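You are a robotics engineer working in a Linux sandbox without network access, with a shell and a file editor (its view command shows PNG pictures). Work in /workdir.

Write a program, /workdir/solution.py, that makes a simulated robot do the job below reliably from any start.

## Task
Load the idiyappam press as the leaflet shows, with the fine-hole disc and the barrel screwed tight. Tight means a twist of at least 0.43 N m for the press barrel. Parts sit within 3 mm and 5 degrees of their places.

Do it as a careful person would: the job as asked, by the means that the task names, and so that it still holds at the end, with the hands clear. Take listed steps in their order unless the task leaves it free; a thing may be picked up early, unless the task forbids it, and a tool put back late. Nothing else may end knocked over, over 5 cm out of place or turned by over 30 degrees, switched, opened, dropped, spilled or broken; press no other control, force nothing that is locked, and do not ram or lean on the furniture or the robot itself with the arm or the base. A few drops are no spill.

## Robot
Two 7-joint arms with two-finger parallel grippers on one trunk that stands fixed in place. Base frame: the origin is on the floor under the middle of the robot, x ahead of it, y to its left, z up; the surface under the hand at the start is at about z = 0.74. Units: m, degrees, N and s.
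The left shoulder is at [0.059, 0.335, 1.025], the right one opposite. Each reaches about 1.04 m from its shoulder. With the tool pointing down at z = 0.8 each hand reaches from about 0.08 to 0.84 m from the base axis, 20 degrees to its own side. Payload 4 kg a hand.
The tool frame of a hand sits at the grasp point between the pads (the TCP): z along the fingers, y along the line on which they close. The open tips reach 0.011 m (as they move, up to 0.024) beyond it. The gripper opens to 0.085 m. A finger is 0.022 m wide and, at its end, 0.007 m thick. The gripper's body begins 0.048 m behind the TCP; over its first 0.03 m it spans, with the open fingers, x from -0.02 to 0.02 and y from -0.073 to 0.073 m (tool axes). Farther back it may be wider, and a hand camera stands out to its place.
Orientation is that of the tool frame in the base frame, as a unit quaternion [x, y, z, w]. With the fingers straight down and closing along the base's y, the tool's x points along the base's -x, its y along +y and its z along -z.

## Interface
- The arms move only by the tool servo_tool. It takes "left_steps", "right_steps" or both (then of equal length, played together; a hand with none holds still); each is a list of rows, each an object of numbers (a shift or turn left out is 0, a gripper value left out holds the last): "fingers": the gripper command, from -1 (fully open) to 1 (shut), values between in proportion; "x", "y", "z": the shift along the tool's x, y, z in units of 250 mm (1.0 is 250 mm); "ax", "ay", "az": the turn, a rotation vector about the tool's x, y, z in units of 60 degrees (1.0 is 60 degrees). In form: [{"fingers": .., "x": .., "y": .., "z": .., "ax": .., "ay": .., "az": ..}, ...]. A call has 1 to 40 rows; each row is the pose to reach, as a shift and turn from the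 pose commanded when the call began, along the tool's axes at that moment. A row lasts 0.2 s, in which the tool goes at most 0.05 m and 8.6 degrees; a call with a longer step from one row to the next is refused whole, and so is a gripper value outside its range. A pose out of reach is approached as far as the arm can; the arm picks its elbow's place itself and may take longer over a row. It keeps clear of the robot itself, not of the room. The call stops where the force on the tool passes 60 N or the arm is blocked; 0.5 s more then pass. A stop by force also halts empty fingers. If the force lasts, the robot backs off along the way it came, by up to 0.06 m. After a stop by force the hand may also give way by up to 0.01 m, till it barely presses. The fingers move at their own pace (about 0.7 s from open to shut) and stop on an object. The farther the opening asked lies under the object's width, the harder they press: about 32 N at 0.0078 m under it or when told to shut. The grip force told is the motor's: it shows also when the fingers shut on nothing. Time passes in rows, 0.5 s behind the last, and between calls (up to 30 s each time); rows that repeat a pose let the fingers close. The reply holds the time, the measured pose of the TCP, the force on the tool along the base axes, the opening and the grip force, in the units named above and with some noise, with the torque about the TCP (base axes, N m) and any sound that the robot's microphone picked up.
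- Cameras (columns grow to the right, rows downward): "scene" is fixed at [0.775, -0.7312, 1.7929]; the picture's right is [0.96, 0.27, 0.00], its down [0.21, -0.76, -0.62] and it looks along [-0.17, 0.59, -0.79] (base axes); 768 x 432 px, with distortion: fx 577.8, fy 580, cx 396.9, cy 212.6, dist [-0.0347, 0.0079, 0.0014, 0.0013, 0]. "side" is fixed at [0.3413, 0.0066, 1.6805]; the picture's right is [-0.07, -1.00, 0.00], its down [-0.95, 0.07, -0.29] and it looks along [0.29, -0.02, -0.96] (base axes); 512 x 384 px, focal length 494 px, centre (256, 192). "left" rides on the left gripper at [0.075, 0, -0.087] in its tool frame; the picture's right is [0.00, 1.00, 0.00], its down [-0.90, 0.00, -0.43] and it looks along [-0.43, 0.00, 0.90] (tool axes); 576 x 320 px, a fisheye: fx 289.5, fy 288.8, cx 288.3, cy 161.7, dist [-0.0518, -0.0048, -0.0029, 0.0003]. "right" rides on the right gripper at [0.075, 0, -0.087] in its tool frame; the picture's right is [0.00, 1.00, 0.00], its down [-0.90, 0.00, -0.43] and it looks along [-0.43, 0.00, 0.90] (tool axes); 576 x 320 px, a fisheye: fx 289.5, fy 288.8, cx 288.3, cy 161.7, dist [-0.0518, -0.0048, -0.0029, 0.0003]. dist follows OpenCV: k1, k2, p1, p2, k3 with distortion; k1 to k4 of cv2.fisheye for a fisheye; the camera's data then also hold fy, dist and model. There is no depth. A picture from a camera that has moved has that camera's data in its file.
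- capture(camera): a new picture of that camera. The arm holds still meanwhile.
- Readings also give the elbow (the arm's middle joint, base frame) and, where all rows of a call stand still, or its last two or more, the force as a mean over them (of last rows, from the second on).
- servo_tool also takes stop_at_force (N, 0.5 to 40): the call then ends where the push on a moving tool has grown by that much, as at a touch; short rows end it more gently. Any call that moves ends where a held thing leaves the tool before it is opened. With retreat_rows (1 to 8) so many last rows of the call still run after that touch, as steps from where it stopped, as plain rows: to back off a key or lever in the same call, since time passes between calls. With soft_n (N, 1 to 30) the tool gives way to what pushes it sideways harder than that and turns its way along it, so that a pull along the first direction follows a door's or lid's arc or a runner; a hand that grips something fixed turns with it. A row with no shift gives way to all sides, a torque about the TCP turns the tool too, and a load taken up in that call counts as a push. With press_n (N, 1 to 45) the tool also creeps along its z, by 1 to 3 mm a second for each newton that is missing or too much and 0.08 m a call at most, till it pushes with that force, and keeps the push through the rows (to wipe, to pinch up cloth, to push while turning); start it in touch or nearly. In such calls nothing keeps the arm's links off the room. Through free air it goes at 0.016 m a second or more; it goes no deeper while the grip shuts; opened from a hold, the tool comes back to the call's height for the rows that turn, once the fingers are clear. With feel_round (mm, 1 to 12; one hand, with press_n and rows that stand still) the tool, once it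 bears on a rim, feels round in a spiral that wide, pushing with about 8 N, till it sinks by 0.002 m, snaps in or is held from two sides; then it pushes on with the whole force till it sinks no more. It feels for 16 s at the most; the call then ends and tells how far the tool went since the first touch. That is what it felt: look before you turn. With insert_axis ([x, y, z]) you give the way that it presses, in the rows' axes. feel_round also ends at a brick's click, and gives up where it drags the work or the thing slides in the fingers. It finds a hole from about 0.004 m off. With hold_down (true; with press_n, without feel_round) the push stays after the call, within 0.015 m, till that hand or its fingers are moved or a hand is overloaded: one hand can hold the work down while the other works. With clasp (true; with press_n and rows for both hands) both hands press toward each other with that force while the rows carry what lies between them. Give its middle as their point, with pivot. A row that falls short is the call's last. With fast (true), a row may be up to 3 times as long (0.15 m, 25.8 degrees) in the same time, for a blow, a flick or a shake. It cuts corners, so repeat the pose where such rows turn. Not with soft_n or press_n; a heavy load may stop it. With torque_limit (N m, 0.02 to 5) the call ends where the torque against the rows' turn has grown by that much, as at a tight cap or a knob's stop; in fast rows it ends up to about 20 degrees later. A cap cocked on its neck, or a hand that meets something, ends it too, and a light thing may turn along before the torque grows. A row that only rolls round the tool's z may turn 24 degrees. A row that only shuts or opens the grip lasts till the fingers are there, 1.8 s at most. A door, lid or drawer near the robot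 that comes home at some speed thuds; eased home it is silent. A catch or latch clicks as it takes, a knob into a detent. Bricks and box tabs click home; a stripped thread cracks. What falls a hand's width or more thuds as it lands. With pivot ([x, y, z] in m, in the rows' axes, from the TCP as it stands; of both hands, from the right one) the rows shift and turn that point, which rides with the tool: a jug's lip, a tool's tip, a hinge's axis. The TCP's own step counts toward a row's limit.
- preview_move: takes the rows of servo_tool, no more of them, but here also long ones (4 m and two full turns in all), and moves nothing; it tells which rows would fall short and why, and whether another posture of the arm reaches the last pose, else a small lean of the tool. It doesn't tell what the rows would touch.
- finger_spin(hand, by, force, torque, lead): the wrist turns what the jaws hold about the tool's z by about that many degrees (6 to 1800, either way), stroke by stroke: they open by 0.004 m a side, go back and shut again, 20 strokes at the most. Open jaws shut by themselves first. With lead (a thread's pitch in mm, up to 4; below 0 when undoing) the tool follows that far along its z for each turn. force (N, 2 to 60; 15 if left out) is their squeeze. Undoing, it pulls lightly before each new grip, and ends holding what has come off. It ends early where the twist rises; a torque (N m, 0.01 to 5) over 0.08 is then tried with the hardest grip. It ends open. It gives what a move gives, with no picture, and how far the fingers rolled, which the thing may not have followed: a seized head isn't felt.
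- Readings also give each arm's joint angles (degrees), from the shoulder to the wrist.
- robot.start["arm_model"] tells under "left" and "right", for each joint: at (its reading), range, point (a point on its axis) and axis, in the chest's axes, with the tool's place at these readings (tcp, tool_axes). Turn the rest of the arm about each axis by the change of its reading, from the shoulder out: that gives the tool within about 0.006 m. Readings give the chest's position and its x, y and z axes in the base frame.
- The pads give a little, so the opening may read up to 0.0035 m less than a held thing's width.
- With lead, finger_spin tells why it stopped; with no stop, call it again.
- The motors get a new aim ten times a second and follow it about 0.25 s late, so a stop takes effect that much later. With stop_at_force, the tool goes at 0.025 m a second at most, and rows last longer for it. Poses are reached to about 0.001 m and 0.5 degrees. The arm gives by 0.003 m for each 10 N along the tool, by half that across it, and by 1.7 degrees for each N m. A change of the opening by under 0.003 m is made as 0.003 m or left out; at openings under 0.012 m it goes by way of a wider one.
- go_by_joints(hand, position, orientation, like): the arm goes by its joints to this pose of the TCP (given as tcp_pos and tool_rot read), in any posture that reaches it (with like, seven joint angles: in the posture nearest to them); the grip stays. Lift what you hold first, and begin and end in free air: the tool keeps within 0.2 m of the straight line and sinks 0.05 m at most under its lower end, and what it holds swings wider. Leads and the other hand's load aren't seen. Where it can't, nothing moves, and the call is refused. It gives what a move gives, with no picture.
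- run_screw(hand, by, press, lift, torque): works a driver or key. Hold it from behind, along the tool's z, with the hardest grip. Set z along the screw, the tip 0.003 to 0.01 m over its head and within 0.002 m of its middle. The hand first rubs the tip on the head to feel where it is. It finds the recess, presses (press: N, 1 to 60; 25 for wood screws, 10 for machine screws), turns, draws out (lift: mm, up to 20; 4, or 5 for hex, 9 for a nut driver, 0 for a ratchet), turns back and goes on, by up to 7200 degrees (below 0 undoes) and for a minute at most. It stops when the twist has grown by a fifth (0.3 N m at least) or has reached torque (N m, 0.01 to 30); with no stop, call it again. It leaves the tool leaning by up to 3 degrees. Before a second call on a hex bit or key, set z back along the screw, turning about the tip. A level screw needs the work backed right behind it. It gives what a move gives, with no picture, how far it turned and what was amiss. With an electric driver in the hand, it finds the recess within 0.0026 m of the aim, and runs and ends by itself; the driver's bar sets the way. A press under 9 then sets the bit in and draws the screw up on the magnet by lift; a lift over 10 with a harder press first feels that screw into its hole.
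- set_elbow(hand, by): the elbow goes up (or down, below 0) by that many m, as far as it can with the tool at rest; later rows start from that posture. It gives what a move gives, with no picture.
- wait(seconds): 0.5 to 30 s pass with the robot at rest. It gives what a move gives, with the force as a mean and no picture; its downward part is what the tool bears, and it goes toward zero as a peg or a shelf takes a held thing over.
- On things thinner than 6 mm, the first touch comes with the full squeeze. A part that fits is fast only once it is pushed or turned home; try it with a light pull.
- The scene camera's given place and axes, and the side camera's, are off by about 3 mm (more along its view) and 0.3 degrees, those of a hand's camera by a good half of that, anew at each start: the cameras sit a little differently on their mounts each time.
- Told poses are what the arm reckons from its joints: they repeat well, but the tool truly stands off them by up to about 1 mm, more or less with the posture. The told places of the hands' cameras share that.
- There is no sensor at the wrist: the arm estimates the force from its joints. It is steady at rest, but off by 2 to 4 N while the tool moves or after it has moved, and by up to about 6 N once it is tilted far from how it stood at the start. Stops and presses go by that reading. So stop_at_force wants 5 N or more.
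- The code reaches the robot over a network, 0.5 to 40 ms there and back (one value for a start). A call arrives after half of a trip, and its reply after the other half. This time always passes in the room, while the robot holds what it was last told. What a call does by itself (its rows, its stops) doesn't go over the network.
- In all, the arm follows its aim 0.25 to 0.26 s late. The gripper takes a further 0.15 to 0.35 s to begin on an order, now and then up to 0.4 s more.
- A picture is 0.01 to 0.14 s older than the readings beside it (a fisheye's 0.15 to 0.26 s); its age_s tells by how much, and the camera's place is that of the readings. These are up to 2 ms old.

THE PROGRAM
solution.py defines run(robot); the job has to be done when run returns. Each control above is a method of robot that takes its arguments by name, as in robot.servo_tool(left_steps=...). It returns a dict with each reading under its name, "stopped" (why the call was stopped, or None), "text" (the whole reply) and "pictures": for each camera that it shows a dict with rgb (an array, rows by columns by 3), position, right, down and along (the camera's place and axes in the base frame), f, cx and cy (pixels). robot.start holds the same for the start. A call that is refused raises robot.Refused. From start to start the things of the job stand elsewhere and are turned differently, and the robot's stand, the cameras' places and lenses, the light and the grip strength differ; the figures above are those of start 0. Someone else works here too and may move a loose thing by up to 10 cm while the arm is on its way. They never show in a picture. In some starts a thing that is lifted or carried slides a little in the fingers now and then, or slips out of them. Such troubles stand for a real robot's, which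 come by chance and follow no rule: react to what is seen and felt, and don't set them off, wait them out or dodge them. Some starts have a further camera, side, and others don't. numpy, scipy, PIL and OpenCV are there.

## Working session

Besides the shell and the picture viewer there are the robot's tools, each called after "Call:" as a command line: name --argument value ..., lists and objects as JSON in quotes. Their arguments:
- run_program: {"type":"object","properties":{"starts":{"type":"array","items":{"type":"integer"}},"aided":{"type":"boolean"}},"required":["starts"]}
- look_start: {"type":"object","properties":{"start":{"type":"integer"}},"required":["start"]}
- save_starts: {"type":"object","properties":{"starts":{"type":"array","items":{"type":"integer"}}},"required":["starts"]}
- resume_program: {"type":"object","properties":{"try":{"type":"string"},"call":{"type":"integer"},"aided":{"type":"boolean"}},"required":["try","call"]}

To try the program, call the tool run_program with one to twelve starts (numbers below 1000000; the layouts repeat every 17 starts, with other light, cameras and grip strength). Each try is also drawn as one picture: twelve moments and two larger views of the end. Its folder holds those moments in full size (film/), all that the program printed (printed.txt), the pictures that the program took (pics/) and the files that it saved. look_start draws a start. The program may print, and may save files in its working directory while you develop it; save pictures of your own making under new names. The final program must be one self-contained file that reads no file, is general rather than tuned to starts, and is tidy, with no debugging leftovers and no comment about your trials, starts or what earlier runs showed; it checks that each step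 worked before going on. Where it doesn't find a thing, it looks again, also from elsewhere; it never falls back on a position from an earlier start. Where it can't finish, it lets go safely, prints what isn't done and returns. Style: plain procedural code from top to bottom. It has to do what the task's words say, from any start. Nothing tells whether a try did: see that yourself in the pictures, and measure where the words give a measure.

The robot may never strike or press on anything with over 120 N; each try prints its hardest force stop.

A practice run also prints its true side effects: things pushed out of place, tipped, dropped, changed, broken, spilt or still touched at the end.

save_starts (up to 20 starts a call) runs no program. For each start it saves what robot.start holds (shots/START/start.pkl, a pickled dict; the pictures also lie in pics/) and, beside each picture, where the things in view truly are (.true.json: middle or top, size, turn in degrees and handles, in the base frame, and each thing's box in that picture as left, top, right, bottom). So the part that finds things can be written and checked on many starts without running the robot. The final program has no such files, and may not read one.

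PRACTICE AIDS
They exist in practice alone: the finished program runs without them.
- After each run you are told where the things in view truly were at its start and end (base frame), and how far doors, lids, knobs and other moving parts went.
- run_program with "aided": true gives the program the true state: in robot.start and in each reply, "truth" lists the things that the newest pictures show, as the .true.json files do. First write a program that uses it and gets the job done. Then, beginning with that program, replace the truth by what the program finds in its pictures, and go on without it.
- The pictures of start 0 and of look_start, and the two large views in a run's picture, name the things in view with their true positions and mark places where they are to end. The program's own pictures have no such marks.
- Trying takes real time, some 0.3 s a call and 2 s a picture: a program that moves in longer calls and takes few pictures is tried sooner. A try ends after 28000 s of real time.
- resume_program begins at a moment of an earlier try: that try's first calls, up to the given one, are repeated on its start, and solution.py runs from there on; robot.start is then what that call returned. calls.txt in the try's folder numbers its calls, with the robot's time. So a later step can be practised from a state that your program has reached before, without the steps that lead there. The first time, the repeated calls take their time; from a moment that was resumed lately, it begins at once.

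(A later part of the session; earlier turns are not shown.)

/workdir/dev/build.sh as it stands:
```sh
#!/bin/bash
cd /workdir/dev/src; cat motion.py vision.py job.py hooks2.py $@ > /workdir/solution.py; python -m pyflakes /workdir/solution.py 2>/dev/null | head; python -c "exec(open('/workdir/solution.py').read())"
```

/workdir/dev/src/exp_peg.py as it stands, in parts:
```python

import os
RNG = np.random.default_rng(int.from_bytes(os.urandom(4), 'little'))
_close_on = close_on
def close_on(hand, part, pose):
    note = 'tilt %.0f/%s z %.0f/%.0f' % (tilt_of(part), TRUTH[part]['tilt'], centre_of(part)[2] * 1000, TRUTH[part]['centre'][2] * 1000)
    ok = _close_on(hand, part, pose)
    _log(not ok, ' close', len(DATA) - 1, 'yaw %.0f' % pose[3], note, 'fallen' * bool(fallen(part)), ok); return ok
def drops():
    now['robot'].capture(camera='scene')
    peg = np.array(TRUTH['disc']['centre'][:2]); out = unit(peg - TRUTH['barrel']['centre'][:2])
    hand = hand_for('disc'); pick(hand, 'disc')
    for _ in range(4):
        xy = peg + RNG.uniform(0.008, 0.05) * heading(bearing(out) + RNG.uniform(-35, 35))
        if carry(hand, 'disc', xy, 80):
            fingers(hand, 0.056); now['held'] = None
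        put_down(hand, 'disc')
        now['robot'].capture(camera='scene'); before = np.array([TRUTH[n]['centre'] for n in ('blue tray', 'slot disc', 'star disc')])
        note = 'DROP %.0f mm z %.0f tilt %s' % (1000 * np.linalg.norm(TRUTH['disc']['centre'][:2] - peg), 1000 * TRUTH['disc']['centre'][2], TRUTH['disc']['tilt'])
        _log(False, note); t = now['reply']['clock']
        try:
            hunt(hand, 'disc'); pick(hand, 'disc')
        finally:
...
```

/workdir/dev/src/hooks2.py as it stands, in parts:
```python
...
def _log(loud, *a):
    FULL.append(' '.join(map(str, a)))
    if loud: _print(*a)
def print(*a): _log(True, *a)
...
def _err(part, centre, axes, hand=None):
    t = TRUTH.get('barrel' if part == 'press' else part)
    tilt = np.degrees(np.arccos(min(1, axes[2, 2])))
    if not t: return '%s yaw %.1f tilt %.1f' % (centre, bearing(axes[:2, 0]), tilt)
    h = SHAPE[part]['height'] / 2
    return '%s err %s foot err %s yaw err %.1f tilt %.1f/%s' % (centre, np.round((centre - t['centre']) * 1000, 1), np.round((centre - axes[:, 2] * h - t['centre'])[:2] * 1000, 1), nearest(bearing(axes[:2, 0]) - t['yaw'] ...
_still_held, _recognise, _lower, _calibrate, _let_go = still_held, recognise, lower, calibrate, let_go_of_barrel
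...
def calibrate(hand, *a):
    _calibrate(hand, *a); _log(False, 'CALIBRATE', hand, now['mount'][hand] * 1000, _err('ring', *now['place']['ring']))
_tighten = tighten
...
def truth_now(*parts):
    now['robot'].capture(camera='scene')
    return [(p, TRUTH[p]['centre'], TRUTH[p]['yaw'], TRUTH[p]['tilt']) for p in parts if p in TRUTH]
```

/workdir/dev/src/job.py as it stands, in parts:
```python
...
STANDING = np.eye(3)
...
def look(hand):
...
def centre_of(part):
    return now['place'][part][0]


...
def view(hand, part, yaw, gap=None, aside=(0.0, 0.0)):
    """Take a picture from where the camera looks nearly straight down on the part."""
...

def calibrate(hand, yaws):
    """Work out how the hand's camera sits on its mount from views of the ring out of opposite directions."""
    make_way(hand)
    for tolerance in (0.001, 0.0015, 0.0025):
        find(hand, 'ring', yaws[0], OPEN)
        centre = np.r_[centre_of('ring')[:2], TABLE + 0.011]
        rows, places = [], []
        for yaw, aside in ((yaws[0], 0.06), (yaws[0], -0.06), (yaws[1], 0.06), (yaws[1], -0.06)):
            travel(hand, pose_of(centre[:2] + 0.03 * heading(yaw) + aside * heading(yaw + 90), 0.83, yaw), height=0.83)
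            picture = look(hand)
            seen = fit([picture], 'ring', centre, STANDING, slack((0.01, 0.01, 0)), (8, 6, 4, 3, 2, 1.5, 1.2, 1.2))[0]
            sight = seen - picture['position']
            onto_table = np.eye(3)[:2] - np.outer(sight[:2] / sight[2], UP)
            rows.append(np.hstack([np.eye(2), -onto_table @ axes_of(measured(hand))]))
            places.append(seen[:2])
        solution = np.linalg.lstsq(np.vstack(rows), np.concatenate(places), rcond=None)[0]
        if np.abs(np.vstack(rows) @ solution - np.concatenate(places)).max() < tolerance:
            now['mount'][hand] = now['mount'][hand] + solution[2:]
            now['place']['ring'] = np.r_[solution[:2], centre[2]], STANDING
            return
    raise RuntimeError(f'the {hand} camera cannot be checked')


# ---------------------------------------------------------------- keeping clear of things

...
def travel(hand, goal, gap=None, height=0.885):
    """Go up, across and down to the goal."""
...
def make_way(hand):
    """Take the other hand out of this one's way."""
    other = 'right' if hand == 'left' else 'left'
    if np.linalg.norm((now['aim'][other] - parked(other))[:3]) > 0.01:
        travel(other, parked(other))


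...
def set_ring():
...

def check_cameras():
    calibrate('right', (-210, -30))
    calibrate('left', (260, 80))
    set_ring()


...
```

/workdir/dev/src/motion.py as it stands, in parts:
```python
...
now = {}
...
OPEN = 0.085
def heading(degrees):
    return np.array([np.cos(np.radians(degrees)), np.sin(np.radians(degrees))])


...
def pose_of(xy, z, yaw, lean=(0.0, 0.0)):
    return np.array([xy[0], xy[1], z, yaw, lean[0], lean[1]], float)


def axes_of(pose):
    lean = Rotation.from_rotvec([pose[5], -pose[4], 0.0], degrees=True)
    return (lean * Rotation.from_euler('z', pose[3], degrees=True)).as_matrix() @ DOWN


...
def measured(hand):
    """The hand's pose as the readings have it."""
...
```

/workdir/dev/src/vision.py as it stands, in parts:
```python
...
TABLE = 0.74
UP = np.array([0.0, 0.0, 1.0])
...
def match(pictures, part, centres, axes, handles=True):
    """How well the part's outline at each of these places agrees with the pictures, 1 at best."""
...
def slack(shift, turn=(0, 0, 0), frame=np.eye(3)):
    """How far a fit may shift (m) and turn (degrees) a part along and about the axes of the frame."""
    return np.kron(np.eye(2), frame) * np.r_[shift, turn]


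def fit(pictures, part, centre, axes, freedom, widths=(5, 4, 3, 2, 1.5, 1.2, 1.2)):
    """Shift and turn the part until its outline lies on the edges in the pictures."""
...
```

View /workdir/dev/s274.png

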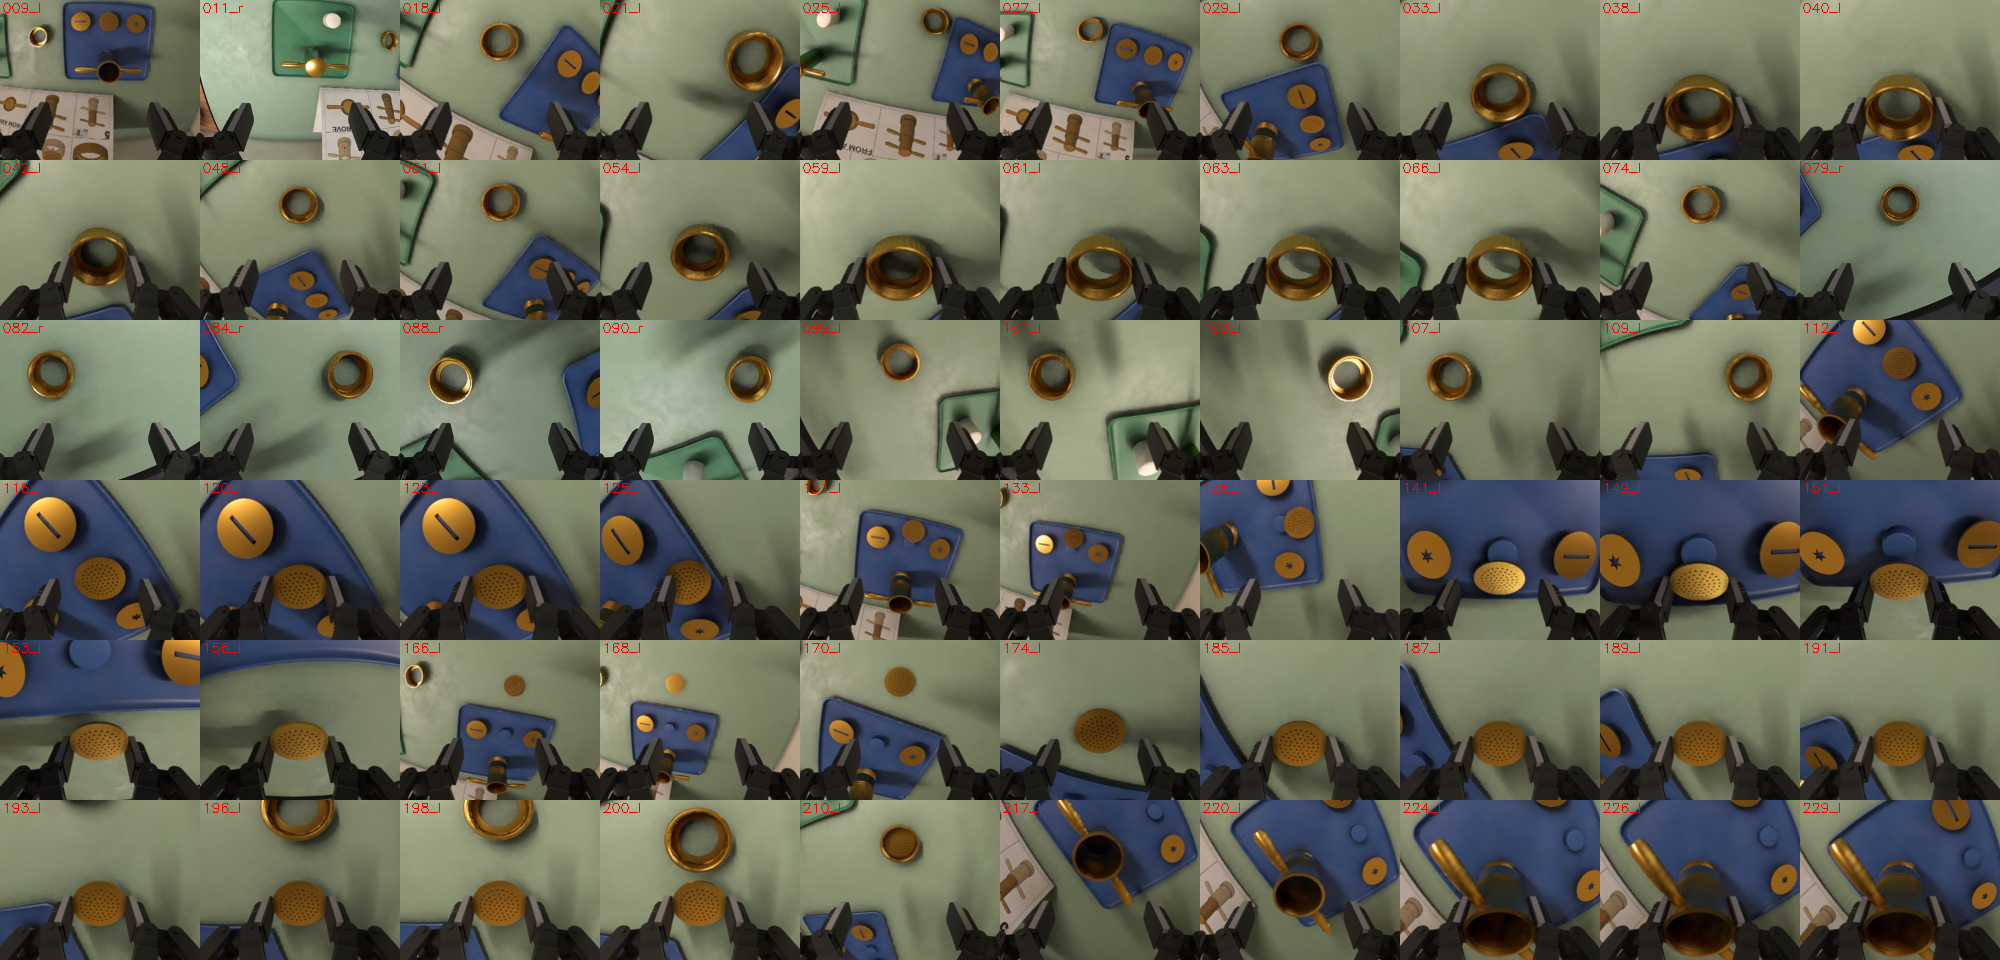

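View /workdir/dev/s277_281.png

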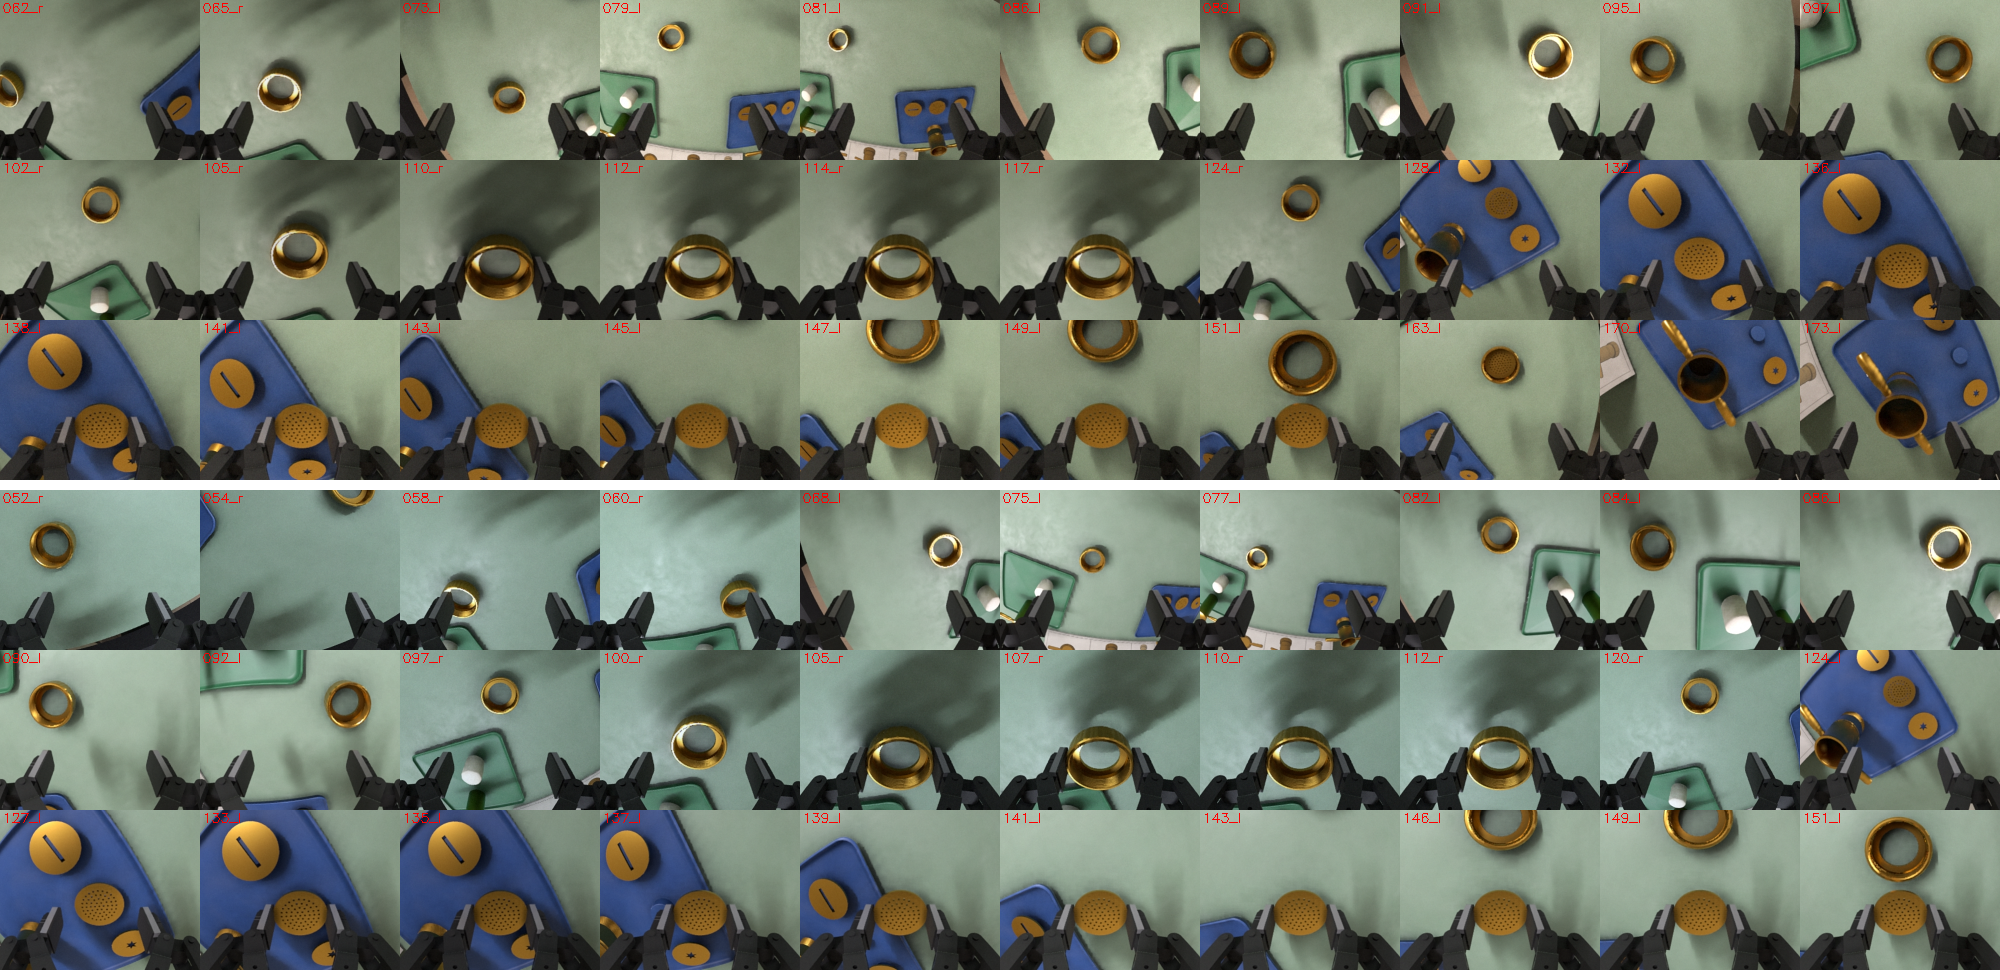

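View /workdir/dev/s279.png

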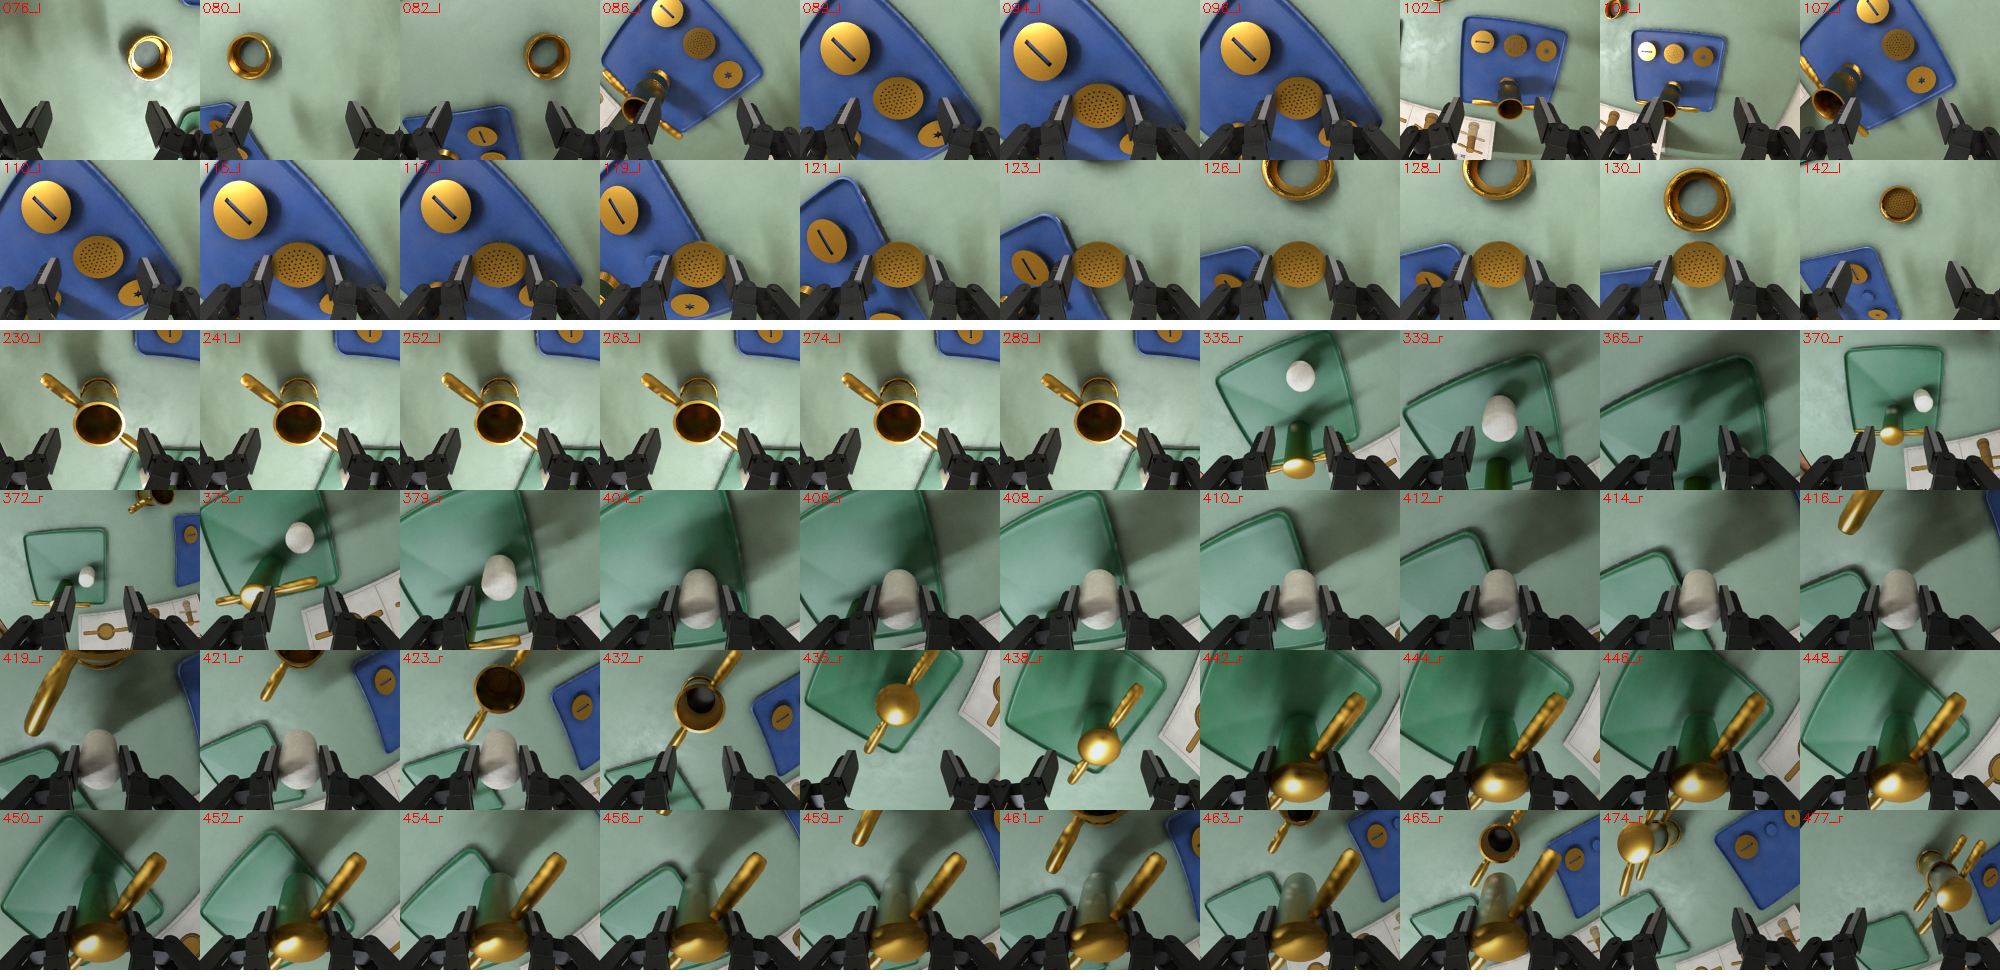

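```bash
cd /workdir; sed -n 1,40p dev/t_250.py; grep -n "^def prepare" -A28 dev/src/vision.py; grep -n "^def match" -A25 dev/src/vision.py; cat runs/083_start277/pics/062_right.json; ls runs/083_start277/pics | sed -n 25,50p | tr '\n' ' '
```

```text
import glob,json,os,cv2,numpy as np,pickle,sys
src=open('/workdir/dev/t_cal.py').read().split('for d in sorted')[0].replace("exec(open('/workdir/solution.py').read())","exec(''.join(open('/workdir/dev/src/%s.py'%n).read() for n in ('motion','vision','job')))")
exec(src)
D=pickle.load(open('/workdir/runs/079_start250/data.pkl','rb'))
now.update(pickle.loads(D[33]['state'])); now['held']=None
def P(n,gap=0.07):
    p=load_pic('/workdir/runs/078_start250/pics/%03d_left.json'%n)
    p['position']=p['position']+axes_of(p['tool'])@now['mount']['left']
    return prepare(p,now['table colour']['left'],p['tool'],gap)
def show(tag,ok):
    c,a=now['place']['disc']; print(tag,ok,(c*1000).round(1),'tilt %.1f toward %.0f'%(tilt_of('disc'),bearing(a[:2,2])),'fallen',fallen('disc'),'yaw %.0f'%grasp_pose('left','disc')[3],'pinch_yaw %.0f'%pinch_yaw(c[:2]))
if __name__=='__main__':
  for k,(a,b,c,d) in enumerate(((126,128,132,135),(146,149,152,155),(166,168,172,177),(188,190,194,197),(219,221,225,228),(242,244,249,252),(263,265,267,270),(293,295,298,301),(323,325,328,331))):
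    now['misses']=min(k,6)
    show('hunt %d'%b,recognise([P(a),P(b)],'disc',0.14,stances('disc')))
    ok=recognise([P(c)],'disc',0.015)
    show('   pick %d (tool yaw %.0f)'%(d,P(d)['tool'][3]),recognise([P(c),P(d)],'disc',0.008))
49:def prepare(picture, table_colour, tool, gap):
50-    """Add to the picture how golden, white and light each pixel is beside the table, and whether it is clear of the fingers."""
51-    log = np.log(cv2.GaussianBlur(picture['rgb'] * (128 / table_colour), (0, 0), 0.7) + 15)
52-    red, green, blue = np.moveaxis(log, -1, 0)
53-    clear = np.zeros(red.shape, np.uint8)
54-    cv2.circle(clear, (int(picture['cx']), int(picture['cy'])), 280, 1, -1)
55-    clear[:2] = clear[-2:] = 0
56-    tip = tip_length(gap)
57-    for side in (-1, 1):
58-        for x, y, z in (((-0.011, 0.011), (0.0, 0.009), (-0.05, 0.0)), ((-0.018, 0.018), (0.002, 0.04), (-0.09, -0.047))):
59-            box = np.array([[a, side * (gap / 2 + b), tip + c] for a in x for b in y for c in z])
60-            corners = np.stack(project(picture, tool[:3] + box @ axes_of(tool).T), -1)
61-            cv2.fillConvexPoly(clear, cv2.convexHull(corners.round().astype(np.int32)), 0)
62-    white = 2 * (red + blue) - 4 * green - 2 * np.maximum(np.abs(red - blue) - 0.2, 0)
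63-    glare = np.clip((cv2.GaussianBlur(picture['rgb'][..., :2].min(-1).astype(float), (0, 0), 0.7) - 225) / 20, 0, 1)
64-    gold = red - blue + glare * np.maximum(0.7 - red + blue, 0)
65-    picture['colours'] = np.dstack([gold, np.maximum(1.6 * white, -0.7), log.mean(-1), clear]).astype(np.float32)
66-    return picture
67-
68-
69-def end_edge(radius, z, side, eye, count=48):
70-    """The rim of a cylinder's end, as points, tangents, outward directions and the kind of edge that the eye sees."""
71-    radial = circle(1.0, 0.0, count)
72-    faces_seen = (eye @ radial.T > radius) * 1 + (side * (eye[..., 2:] - z) > 0)
73-    return [radius * radial + z * UP, np.cross(UP, radial), radial + side * UP, faces_seen]
74-
75-
76-def side_edges(radius, low, high, eye, count, kind):
77-    """The two lines at which a cylinder's side passes out of the eye's sight."""
121:def match(pictures, part, centres, axes, handles=True):
122-    """How well the part's outline at each of these places agrees with the pictures, 1 at best."""
123-    total, seen = 0.0, 0.0
124-    for picture in pictures:
125-        points, across, kind, distance = outline(part, centres, axes, picture['position'], handles)
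126-        step = across * np.maximum(2.2 * distance / picture['f'], 0.0025 if part == 'dough' else 0.001)[..., None]
127-        inside, outside = colours_at(picture, points - step), colours_at(picture, points + step)
128-        share = (kind == SHARP) * (outside[..., CLEAR] > 0.5) / np.sum(kind == SHARP, -1, keepdims=True)
129-        contrast = np.clip((inside - outside)[..., tint(part)] / 0.4, -0.5, 1)
130-        total = total + np.sum(share * contrast, -1) * face_fits(picture, part, centres, axes)
131-        seen = seen + np.sum(share, -1)
132-    return total / np.maximum(seen, min(1.5, 0.7 * len(pictures)))
133-
134-
135-def face_fits(picture, part, centres, axes):
136-    """Tell the barrel's dark mouth from the plunger's bright top."""
137-    if part not in ('barrel', 'plunger') or np.min(axes[..., 2, 2]) < 0.7:
138-        return 1.0
139-    radius, z = SHAPE[part]['top']
140-    middle, rim = (np.median(colours_at(picture, centres[..., None, :] + circle(r, z, 12) @ np.swapaxes(axes, -1, -2))[..., LIGHT], -1)
141-                   for r in (0.4 * radius, 0.94 * radius))
142-    hollow = np.clip((rim - middle - 0.1) / 0.3, 0, 1)
143-    return 1 - 0.4 * (hollow if part == 'plunger' else 1 - hollow)
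144-
145-
146-def fine_holes(picture, centre, axes):
{"position": [0.4401, 0.0742, 0.9189], "right": [0.5007, 0.8656, 0.0033], "down": [0.7803, -0.4531, 0.431], "along": [0.3745, -0.2133, -0.9023], "f": 289.5, "cx": 288.3, "cy": 161.7, "fy": 288.8, "dist": [-0.0518, -0.0048, -0.0029, 0.0003], "model": "fisheye", "age_s": 0.215}032_left.json 032_left.png 035_left.json 035_left.png 037_left.json 037_left.png 039_left.json 039_left.png 048_left.json 048_left.png 054_right.json 054_right.png 056_right.json 056_right.png 059_right.json 059_right.png 062_right.json 062_right.png 065_right.json 065_right.png 073_left.json 073_left.png 079_left.json 079_left.png 081_left.json 081_left.png 
```

```bash
cd /workdir; cat dev/t_cal.py
```

```text
import glob,json,os,cv2,numpy as np,sys
exec(open('/workdir/solution.py').read())
np.set_printoptions(suppress=True,precision=2,linewidth=200)
def load_pic(f):
    j=json.load(open(f)); p={k:(np.array(v,float) if isinstance(v,list) else v) for k,v in j.items()}
    p['rgb']=cv2.imread(f[:-4]+'png')[:,:,::-1]
    p['axes']=np.array([p['right'],p['down'],p['along']]).T
    C=np.array([[0,1,0],[-0.9,0,-0.43],[-0.43,0,0.9]]).T; C/=np.linalg.norm(C,axis=0)
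    R=p['axes']@C.T
    tcp=p['position']-R@[0.075,0,-0.087]
    p['tool']=pose_of(tcp,tcp[2],bearing((R@DOWN)[:2,0])); return p
for d in sorted(glob.glob('/workdir/runs/076_start*')+glob.glob('/workdir/runs/069_start*')):
    out=[]
    for hand in ('right','left'):
        ps=[load_pic(f) for f in sorted(glob.glob(d+'/pics/*_%s.json'%hand)) if 0<int(os.path.basename(f)[:3])<160]
        p=ps[0]; strip=np.stack(np.meshgrid(np.linspace(0.42,0.47,8),np.linspace(-0.1,0.2,30)*SIDE[hand],[TABLE]),-1)
        u,v=(w.round().astype(int).ravel() for w in project(p,strip)); T=np.median(p['rgb'][v.clip(0,319),u.clip(0,575)],0)
        low=[p for p in ps if abs(p['tool'][2]-0.83)<0.003 and p['tool'][0]<0.54 and abs(p['tool'][1])<0.13]
        for k in range(0,len(low)-3,4):
            g=low[k:k+4]; centre=np.r_[np.mean([p['tool'][:2] for p in g],0),TABLE+0.011]
            rows,places=[],[]
            for p in g:
                prepare(p,T,p['tool'],OPEN)
                seen=fit([p],'ring',centre,STANDING,slack((0.01,0.01,0)),(8,6,4,3,2,1.5,1.2,1.2))[0]
                sight=seen-p['position']; onto=np.eye(3)[:2]-np.outer(sight[:2]/sight[2],UP)
                rows.append(np.hstack([np.eye(2),-onto@axes_of(p['tool'])])); places.append(seen[:2])
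            s=np.linalg.lstsq(np.vstack(rows),np.concatenate(places),rcond=None)[0]
            out.append('%s res %.2f mount %s start %s'%(hand[0],1e3*np.abs(np.vstack(rows)@s-np.concatenate(places)).max(),s[2:]*1e3,(np.array(places)-centre[:2]).round(4)[np.argmax(np.linalg.norm(np.array(places)-centre[:2],axis=1))]*1e3))
    print(d[-3:],' | '.join(out))
```

```bash
cd /workdir; python - <<'E'
s=open('dev/t_cal.py').read()
s=s.replace("glob.glob('/workdir/runs/076_start*')+glob.glob('/workdir/runs/069_start*')","sum((glob.glob('/workdir/runs/%s_start*'%r) for r in ('069','076','077','078','082','083')),[])")
s=s.replace("rows,places=[],[]","rows,places,ms=[],[],[]").replace("                sight=seen","                ms.append(match([p],'ring',seen,STANDING))\n                sight=seen")
s=s[:s.index("            out.append")]+"""            res=1e3*np.abs(np.vstack(rows)@s-np.concatenate(places)).max(); ALL.append((min(ms),res))
            if min(ms)<0.85 or res>0.8: print(d[-3:],hand,np.round(ms,2),'res %.2f'%res,s[2:]*1e3)
A=np.array(ALL); print(len(A),np.sort(A[:,0])[:25].round(2),np.median(A,0))
"""
s=s.replace("for d in sorted","ALL=[]\nfor d in sorted",1)
open('dev/t_calmatch.py','w').write(s)
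E
time python dev/t_calmatch.py
```

```text
212 right [0.95 0.98 0.88 0.99] res 0.82 [1.84 0.11 1.46]
212 left [0.96 0.84 0.99 0.86] res 0.61 [ 0.21  0.8  -0.13]
213 left [0.99 0.84 0.82 0.74] res 0.70 [-2.7   1.46  1.29]
214 right [0.93 0.99 0.83 0.98] res 0.32 [ 1.   -0.07  0.34]
214 left [0.98 0.79 0.86 0.94] res 0.83 [-2.25 -0.2   3.01]
215 right [0.84 0.87 0.77 0.94] res 0.31 [-1.59 -0.05  4.68]
215 left [0.98 0.86 0.99 0.67] res 0.66 [-0.85  1.6   1.67]
216 left [0.98 0.81 0.98 0.98] res 0.42 [ 0.85  0.13 -1.09]
217 left [0.98 0.98 0.99 0.82] res 0.66 [-0.14  0.7  -1.23]
218 left [0.98 0.82 0.98 0.89] res 0.28 [0.93 1.7  1.86]
220 left [0.9  0.82 0.91 0.86] res 0.87 [-1.02 -0.25  4.9 ]
221 left [0.99 0.83 0.8  0.96] res 0.80 [-1.92 -1.47 -0.3 ]
222 left [0.97 0.78 0.98 0.99] res 0.49 [ 1.16 -0.07 -1.66]
223 left [0.99 0.84 0.99 0.99] res 0.41 [ 1.32 -0.07 -0.45]
225 left [0.91 0.71 0.98 0.97] res 0.65 [ 2.65 -0.67 -1.66]
226 left [0.99 0.65 0.99 0.96] res 0.44 [ 2.57 -0.12 -1.04]
228 left [0.99 0.84 0.86 0.98] res 0.77 [-0.78 -0.13 -0.1 ]
229 right [0.86 0.95 0.91 0.93] res 1.01 [-1.39  0.48  5.23]
229 left [0.96 0.83 0.95 0.99] res 0.39 [-0.2  -0.83 -0.87]
230 left [0.99 0.76 0.99 0.97] res 0.35 [ 0.32  0.3  -1.38]
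231 left [0.99 0.7  0.99 0.74] res 0.39 [ 0.99  1.11 -0.61]
232 right [0.97 0.98 0.82 0.97] res 0.19 [ 2.58  1.72 -1.18]
233 left [0.95 0.8  0.99 0.97] res 0.79 [ 1.21  0.01 -0.94]
234 left [0.98 0.82 0.9  0.97] res 0.54 [-0.13 -0.67 -0.28]
236 left [0.98 0.8  0.93 0.96] res 0.86 [-0.37 -1.79  1.48]
237 left [ 0.98 -0.07 -0.   -0.  ] res 1.43 [ 0.82  0.73 -3.34]
239 left [-0.02 -0.    0.   -0.06] res 1.52 [-1.52  1.58  6.8 ]
239 left [0.91 0.72 0.98 0.96] res 0.67 [0.72 1.01 0.04]
240 left [0.96 0.74 0.99 0.8 ] res 0.28 [ 1.1   0.12 -1.47]
242 left [0.86 0.67 0.87 0.98] res 0.63 [ 1.87 -0.33 -2.73]
243 right [ 0.96 -0.07 -0.01 -0.04] res 2.05 [ 1.63  1.14 -5.6 ]
244 left [0.99 0.79 0.75 0.99] res 0.51 [-1.04 -1.5  -0.5 ]
245 right [0.93 0.96 0.79 0.99] res 0.26 [-1.56 -1.31  2.45]
245 left [0.92 0.61 0.94 0.94] res 0.32 [-0.04  0.87 -2.91]
246 left [ 0.85 -0.08 -0.   -0.04] res 3.21 [ 1.6   0.38 -5.2 ]
246 left [0.81 0.78 0.91 0.88] res 0.27 [ 3.26  0.55 -2.1 ]
247 left [0.98 0.72 0.99 0.94] res 0.36 [-0.12 -0.12  0.03]
249 left [0.98 0.84 0.88 0.95] res 0.88 [-2.04 -0.53  0.74]
250 left [0.98 0.9  0.95 0.9 ] res 1.07 [-2.11 -0.97  2.5 ]
250 left [0.97 0.86 0.93 0.91] res 1.06 [-1.95 -0.75  2.21]
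251 left [0.95 0.9  0.97 0.86] res 0.90 [ 0.2  -0.33  2.19]
252 left [0.99 0.6  0.98 0.98] res 0.30 [ 0.86 -0.32 -1.08]
253 right [ 0.98 -0.06 -0.08 -0.05] res 1.39 [ 1.14 -0.67 -4.02]
254 right [0.97 0.99 0.83 0.99] res 0.31 [-0.71  0.54 -0.32]
255 left [0.98 0.88 0.95 0.91] res 0.91 [-2.69  1.07  2.51]
256 right [0.95 0.99 0.89 0.97] res 0.97 [0.59 0.94 1.79]
256 left [0.99 0.78 0.75 0.99] res 0.70 [-0.67 -1.39 -0.8 ]
257 right [0.85 0.89 0.89 0.94] res 0.58 [ 0.06 -0.31  4.77]
257 left [0.98 0.72 0.99 0.89] res 0.60 [ 0.32  0.54 -0.11]
258 right [0.92 0.99 0.87 0.98] res 0.83 [-0.81 -0.03  0.65]
258 left [0.98 0.62 0.97 0.96] res 0.51 [ 0.48  0.28 -1.17]
259 right [0.93 0.98 0.85 0.98] res 0.20 [-0.81 -1.22  1.9 ]
259 left [0.98 0.8  0.98 0.93] res 0.41 [0.38 0.51 0.2 ]
260 left [0.99 0.62 0.95 0.94] res 0.55 [-0.31 -0.42 -0.38]
261 left [0.99 0.83 0.95 0.96] res 0.49 [-1.26  0.71  0.08]
264 right [0.9  0.94 0.76 0.87] res 0.42 [-3.94  1.1   4.96]
264 left [0.99 0.8  0.98 0.8 ] res 0.77 [ 0.45  1.54 -0.7 ]
266 left [0.89 0.82 0.99 0.67] res 0.70 [ 0.83  1.18 -1.9 ]
267 left [0.98 0.97 0.99 0.77] res 0.27 [ 1.88  1.42 -0.54]
268 left [0.99 0.79 0.99 0.97] res 0.42 [ 2.35 -1.04 -1.55]
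269 right [0.78 0.86 0.83 0.87] res 0.20 [-1.6  -0.55  7.58]
269 left [0.98 0.78 0.97 0.96] res 0.49 [-0.94  0.5  -0.4 ]
270 left [0.99 0.63 0.98 0.72] res 0.56 [-1.21  0.95  0.13]
271 left [0.99 0.78 0.93 0.93] res 0.62 [-1.6  -0.36  0.49]
273 left [0.99 0.7  0.73 1.  ] res 0.40 [-0.17 -1.53 -1.32]
274 left [0.97 0.65 0.99 0.92] res 0.23 [0.06 0.7  0.95]
275 left [0.99 0.66 0.99 0.6 ] res 0.70 [-0.66  1.51  0.56]
276 right [0.94 0.99 0.84 0.99] res 0.52 [ 1.6  -0.09  0.47]
276 left [0.97 0.81 0.96 0.81] res 0.48 [-0.7   0.83  2.59]
277 right [ 0.95 -0.   -0.    0.  ] res 0.56 [-0.33  0.67  0.3 ]
279 left [0.98 0.95 0.98 0.73] res 0.49 [0.25 0.66 1.05]
280 left [0.98 0.77 0.96 0.96] res 0.52 [-1.47 -0.55 -0.17]
281 right [ 0.98  0.   -0.01 -0.01] res 0.73 [ 3.56 -0.11 -2.3 ]
282 left [0.99 0.76 0.99 0.95] res 0.24 [ 0.66 -0.24  0.15]
144 [-0.08 -0.08 -0.07 -0.07 -0.06 -0.01 -0.    0.6   0.6   0.61  0.62  0.62  0.63  0.65  0.65  0.67  0.67  0.67  0.7   0.7   0.71  0.72  0.72  0.72  0.73] [0.86 0.48]
real	0m46.491s
user	0m44.603s
sys	0m1.150s
```

```bash
cd /workdir; python - <<'E'
s=open('dev/src/job.py').read()
a=s.index('def calibrate(hand, yaws):'); b=s.index('# ---------------------------------------------------------------- keeping clear')
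s=s[:a]+'''def calibrate(hand, yaws, tolerance):
    """Work out how the hand's camera sits on its mount from opposite views of the ring; tell whether they all show it and agree."""
    centre = np.r_[centre_of('ring')[:2], TABLE + 0.011]
    rows, places = [], []
    for yaw, aside in ((yaws[0], 0.06), (yaws[0], -0.06), (yaws[1], 0.06), (yaws[1], -0.06)):
        travel(hand, pose_of(centre[:2] + 0.03 * heading(yaw) + aside * heading(yaw + 90), 0.83, yaw), height=0.83)
        picture = look(hand)
        seen = fit([picture], 'ring', centre, STANDING, slack((0.01, 0.01, 0)), (8, 6, 4, 3, 2, 1.5, 1.2, 1.2))[0]
        if match([picture], 'ring', seen, STANDING) < 0.3:
            return False
        sight = seen - picture['position']
        onto_table = np.eye(3)[:2] - np.outer(sight[:2] / sight[2], UP)
        rows.append(np.hstack([np.eye(2), -onto_table @ axes_of(measured(hand))]))
        places.append(seen[:2])
    solution = np.linalg.lstsq(np.vstack(rows), np.concatenate(places), rcond=None)[0]
    if np.abs(np.vstack(rows) @ solution - np.concatenate(places)).max() > tolerance:
        return False
    now['mount'][hand] = now['mount'][hand] + solution[2:]
    now['place']['ring'] = np.r_[solution[:2], centre[2]], STANDING
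    return True


'''+s[b:]
old='''def check_cameras():
    calibrate('right', (-210, -30))
    calibrate('left', (260, 80))
    set_ring()
'''
new='''def check_camera(hand, yaws):
    for tolerance in (0.001, 0.0015, 0.0015, 0.0025, 0.0025):
        make_way(hand)
        find(hand, 'ring', yaws[0], OPEN)
        done = np.linalg.norm(centre_of('ring')[:2] - work_spot()) < 0.03 and calibrate(hand, yaws, tolerance)
        set_ring()
        if done:
            return
    raise RuntimeError(f'the {hand} camera cannot be checked')


def check_cameras():
    check_camera('right', (-210, -30))
    check_camera('left', (260, 80))
'''
assert old in s
s=s.replace(old,new); open('dev/src/job.py','w').write(s)
h=open('dev/src/hooks2.py').read()
h=h.replace("""    _calibrate(hand, *a); _log(False, 'CALIBRATE', hand, now['mount'][hand] * 1000, _err('ring', *now['place']['ring']))""",
"""    ok = _calibrate(hand, *a); _log(True, 'CALIBRATE', hand, ok, np.round(now['mount'][hand] * 1000, 1), _err('ring', *now['place']['ring'])[:60]); return ok""")
open('dev/src/hooks2.py','w').write(h)
open('dev/src/exp_cal.py','w').write('''
import os
RNG = np.random.default_rng(int.from_bytes(os.urandom(4), 'little'))
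_work_spot, _find = work_spot, find
def moved_during(hand, yaws):
    """Stand-in for a ring moved right after the first look: set it aside, then let the check start from the stale place."""
    global work_spot, find
    spot = _work_spot()
    aside = spot + RNG.uniform(0.05, 0.08) * heading(RNG.uniform(-110, 110))
    work_spot = lambda: aside
    set_ring(); work_spot = _work_spot
    now['place']['ring'] = np.r_[spot, TABLE + 0.011], STANDING
    def stale(h, part, yaw, gap):
        global find
        find = _find
        view(h, part, yaw, gap)
    find = stale
    check_camera(hand, yaws)
    _log(True, 'CHECKED', hand, np.round(aside, 3), '->', truth_now('ring'))
STEPS = (STEPS[0], STEPS[1], ('r', lambda: moved_during('right', (-210, -30))), ('l', lambda: moved_during('left', (260, 80))), STEPS[3])
''')
E
dev/build.sh exp_cal.py
```

```text
(no output)
```

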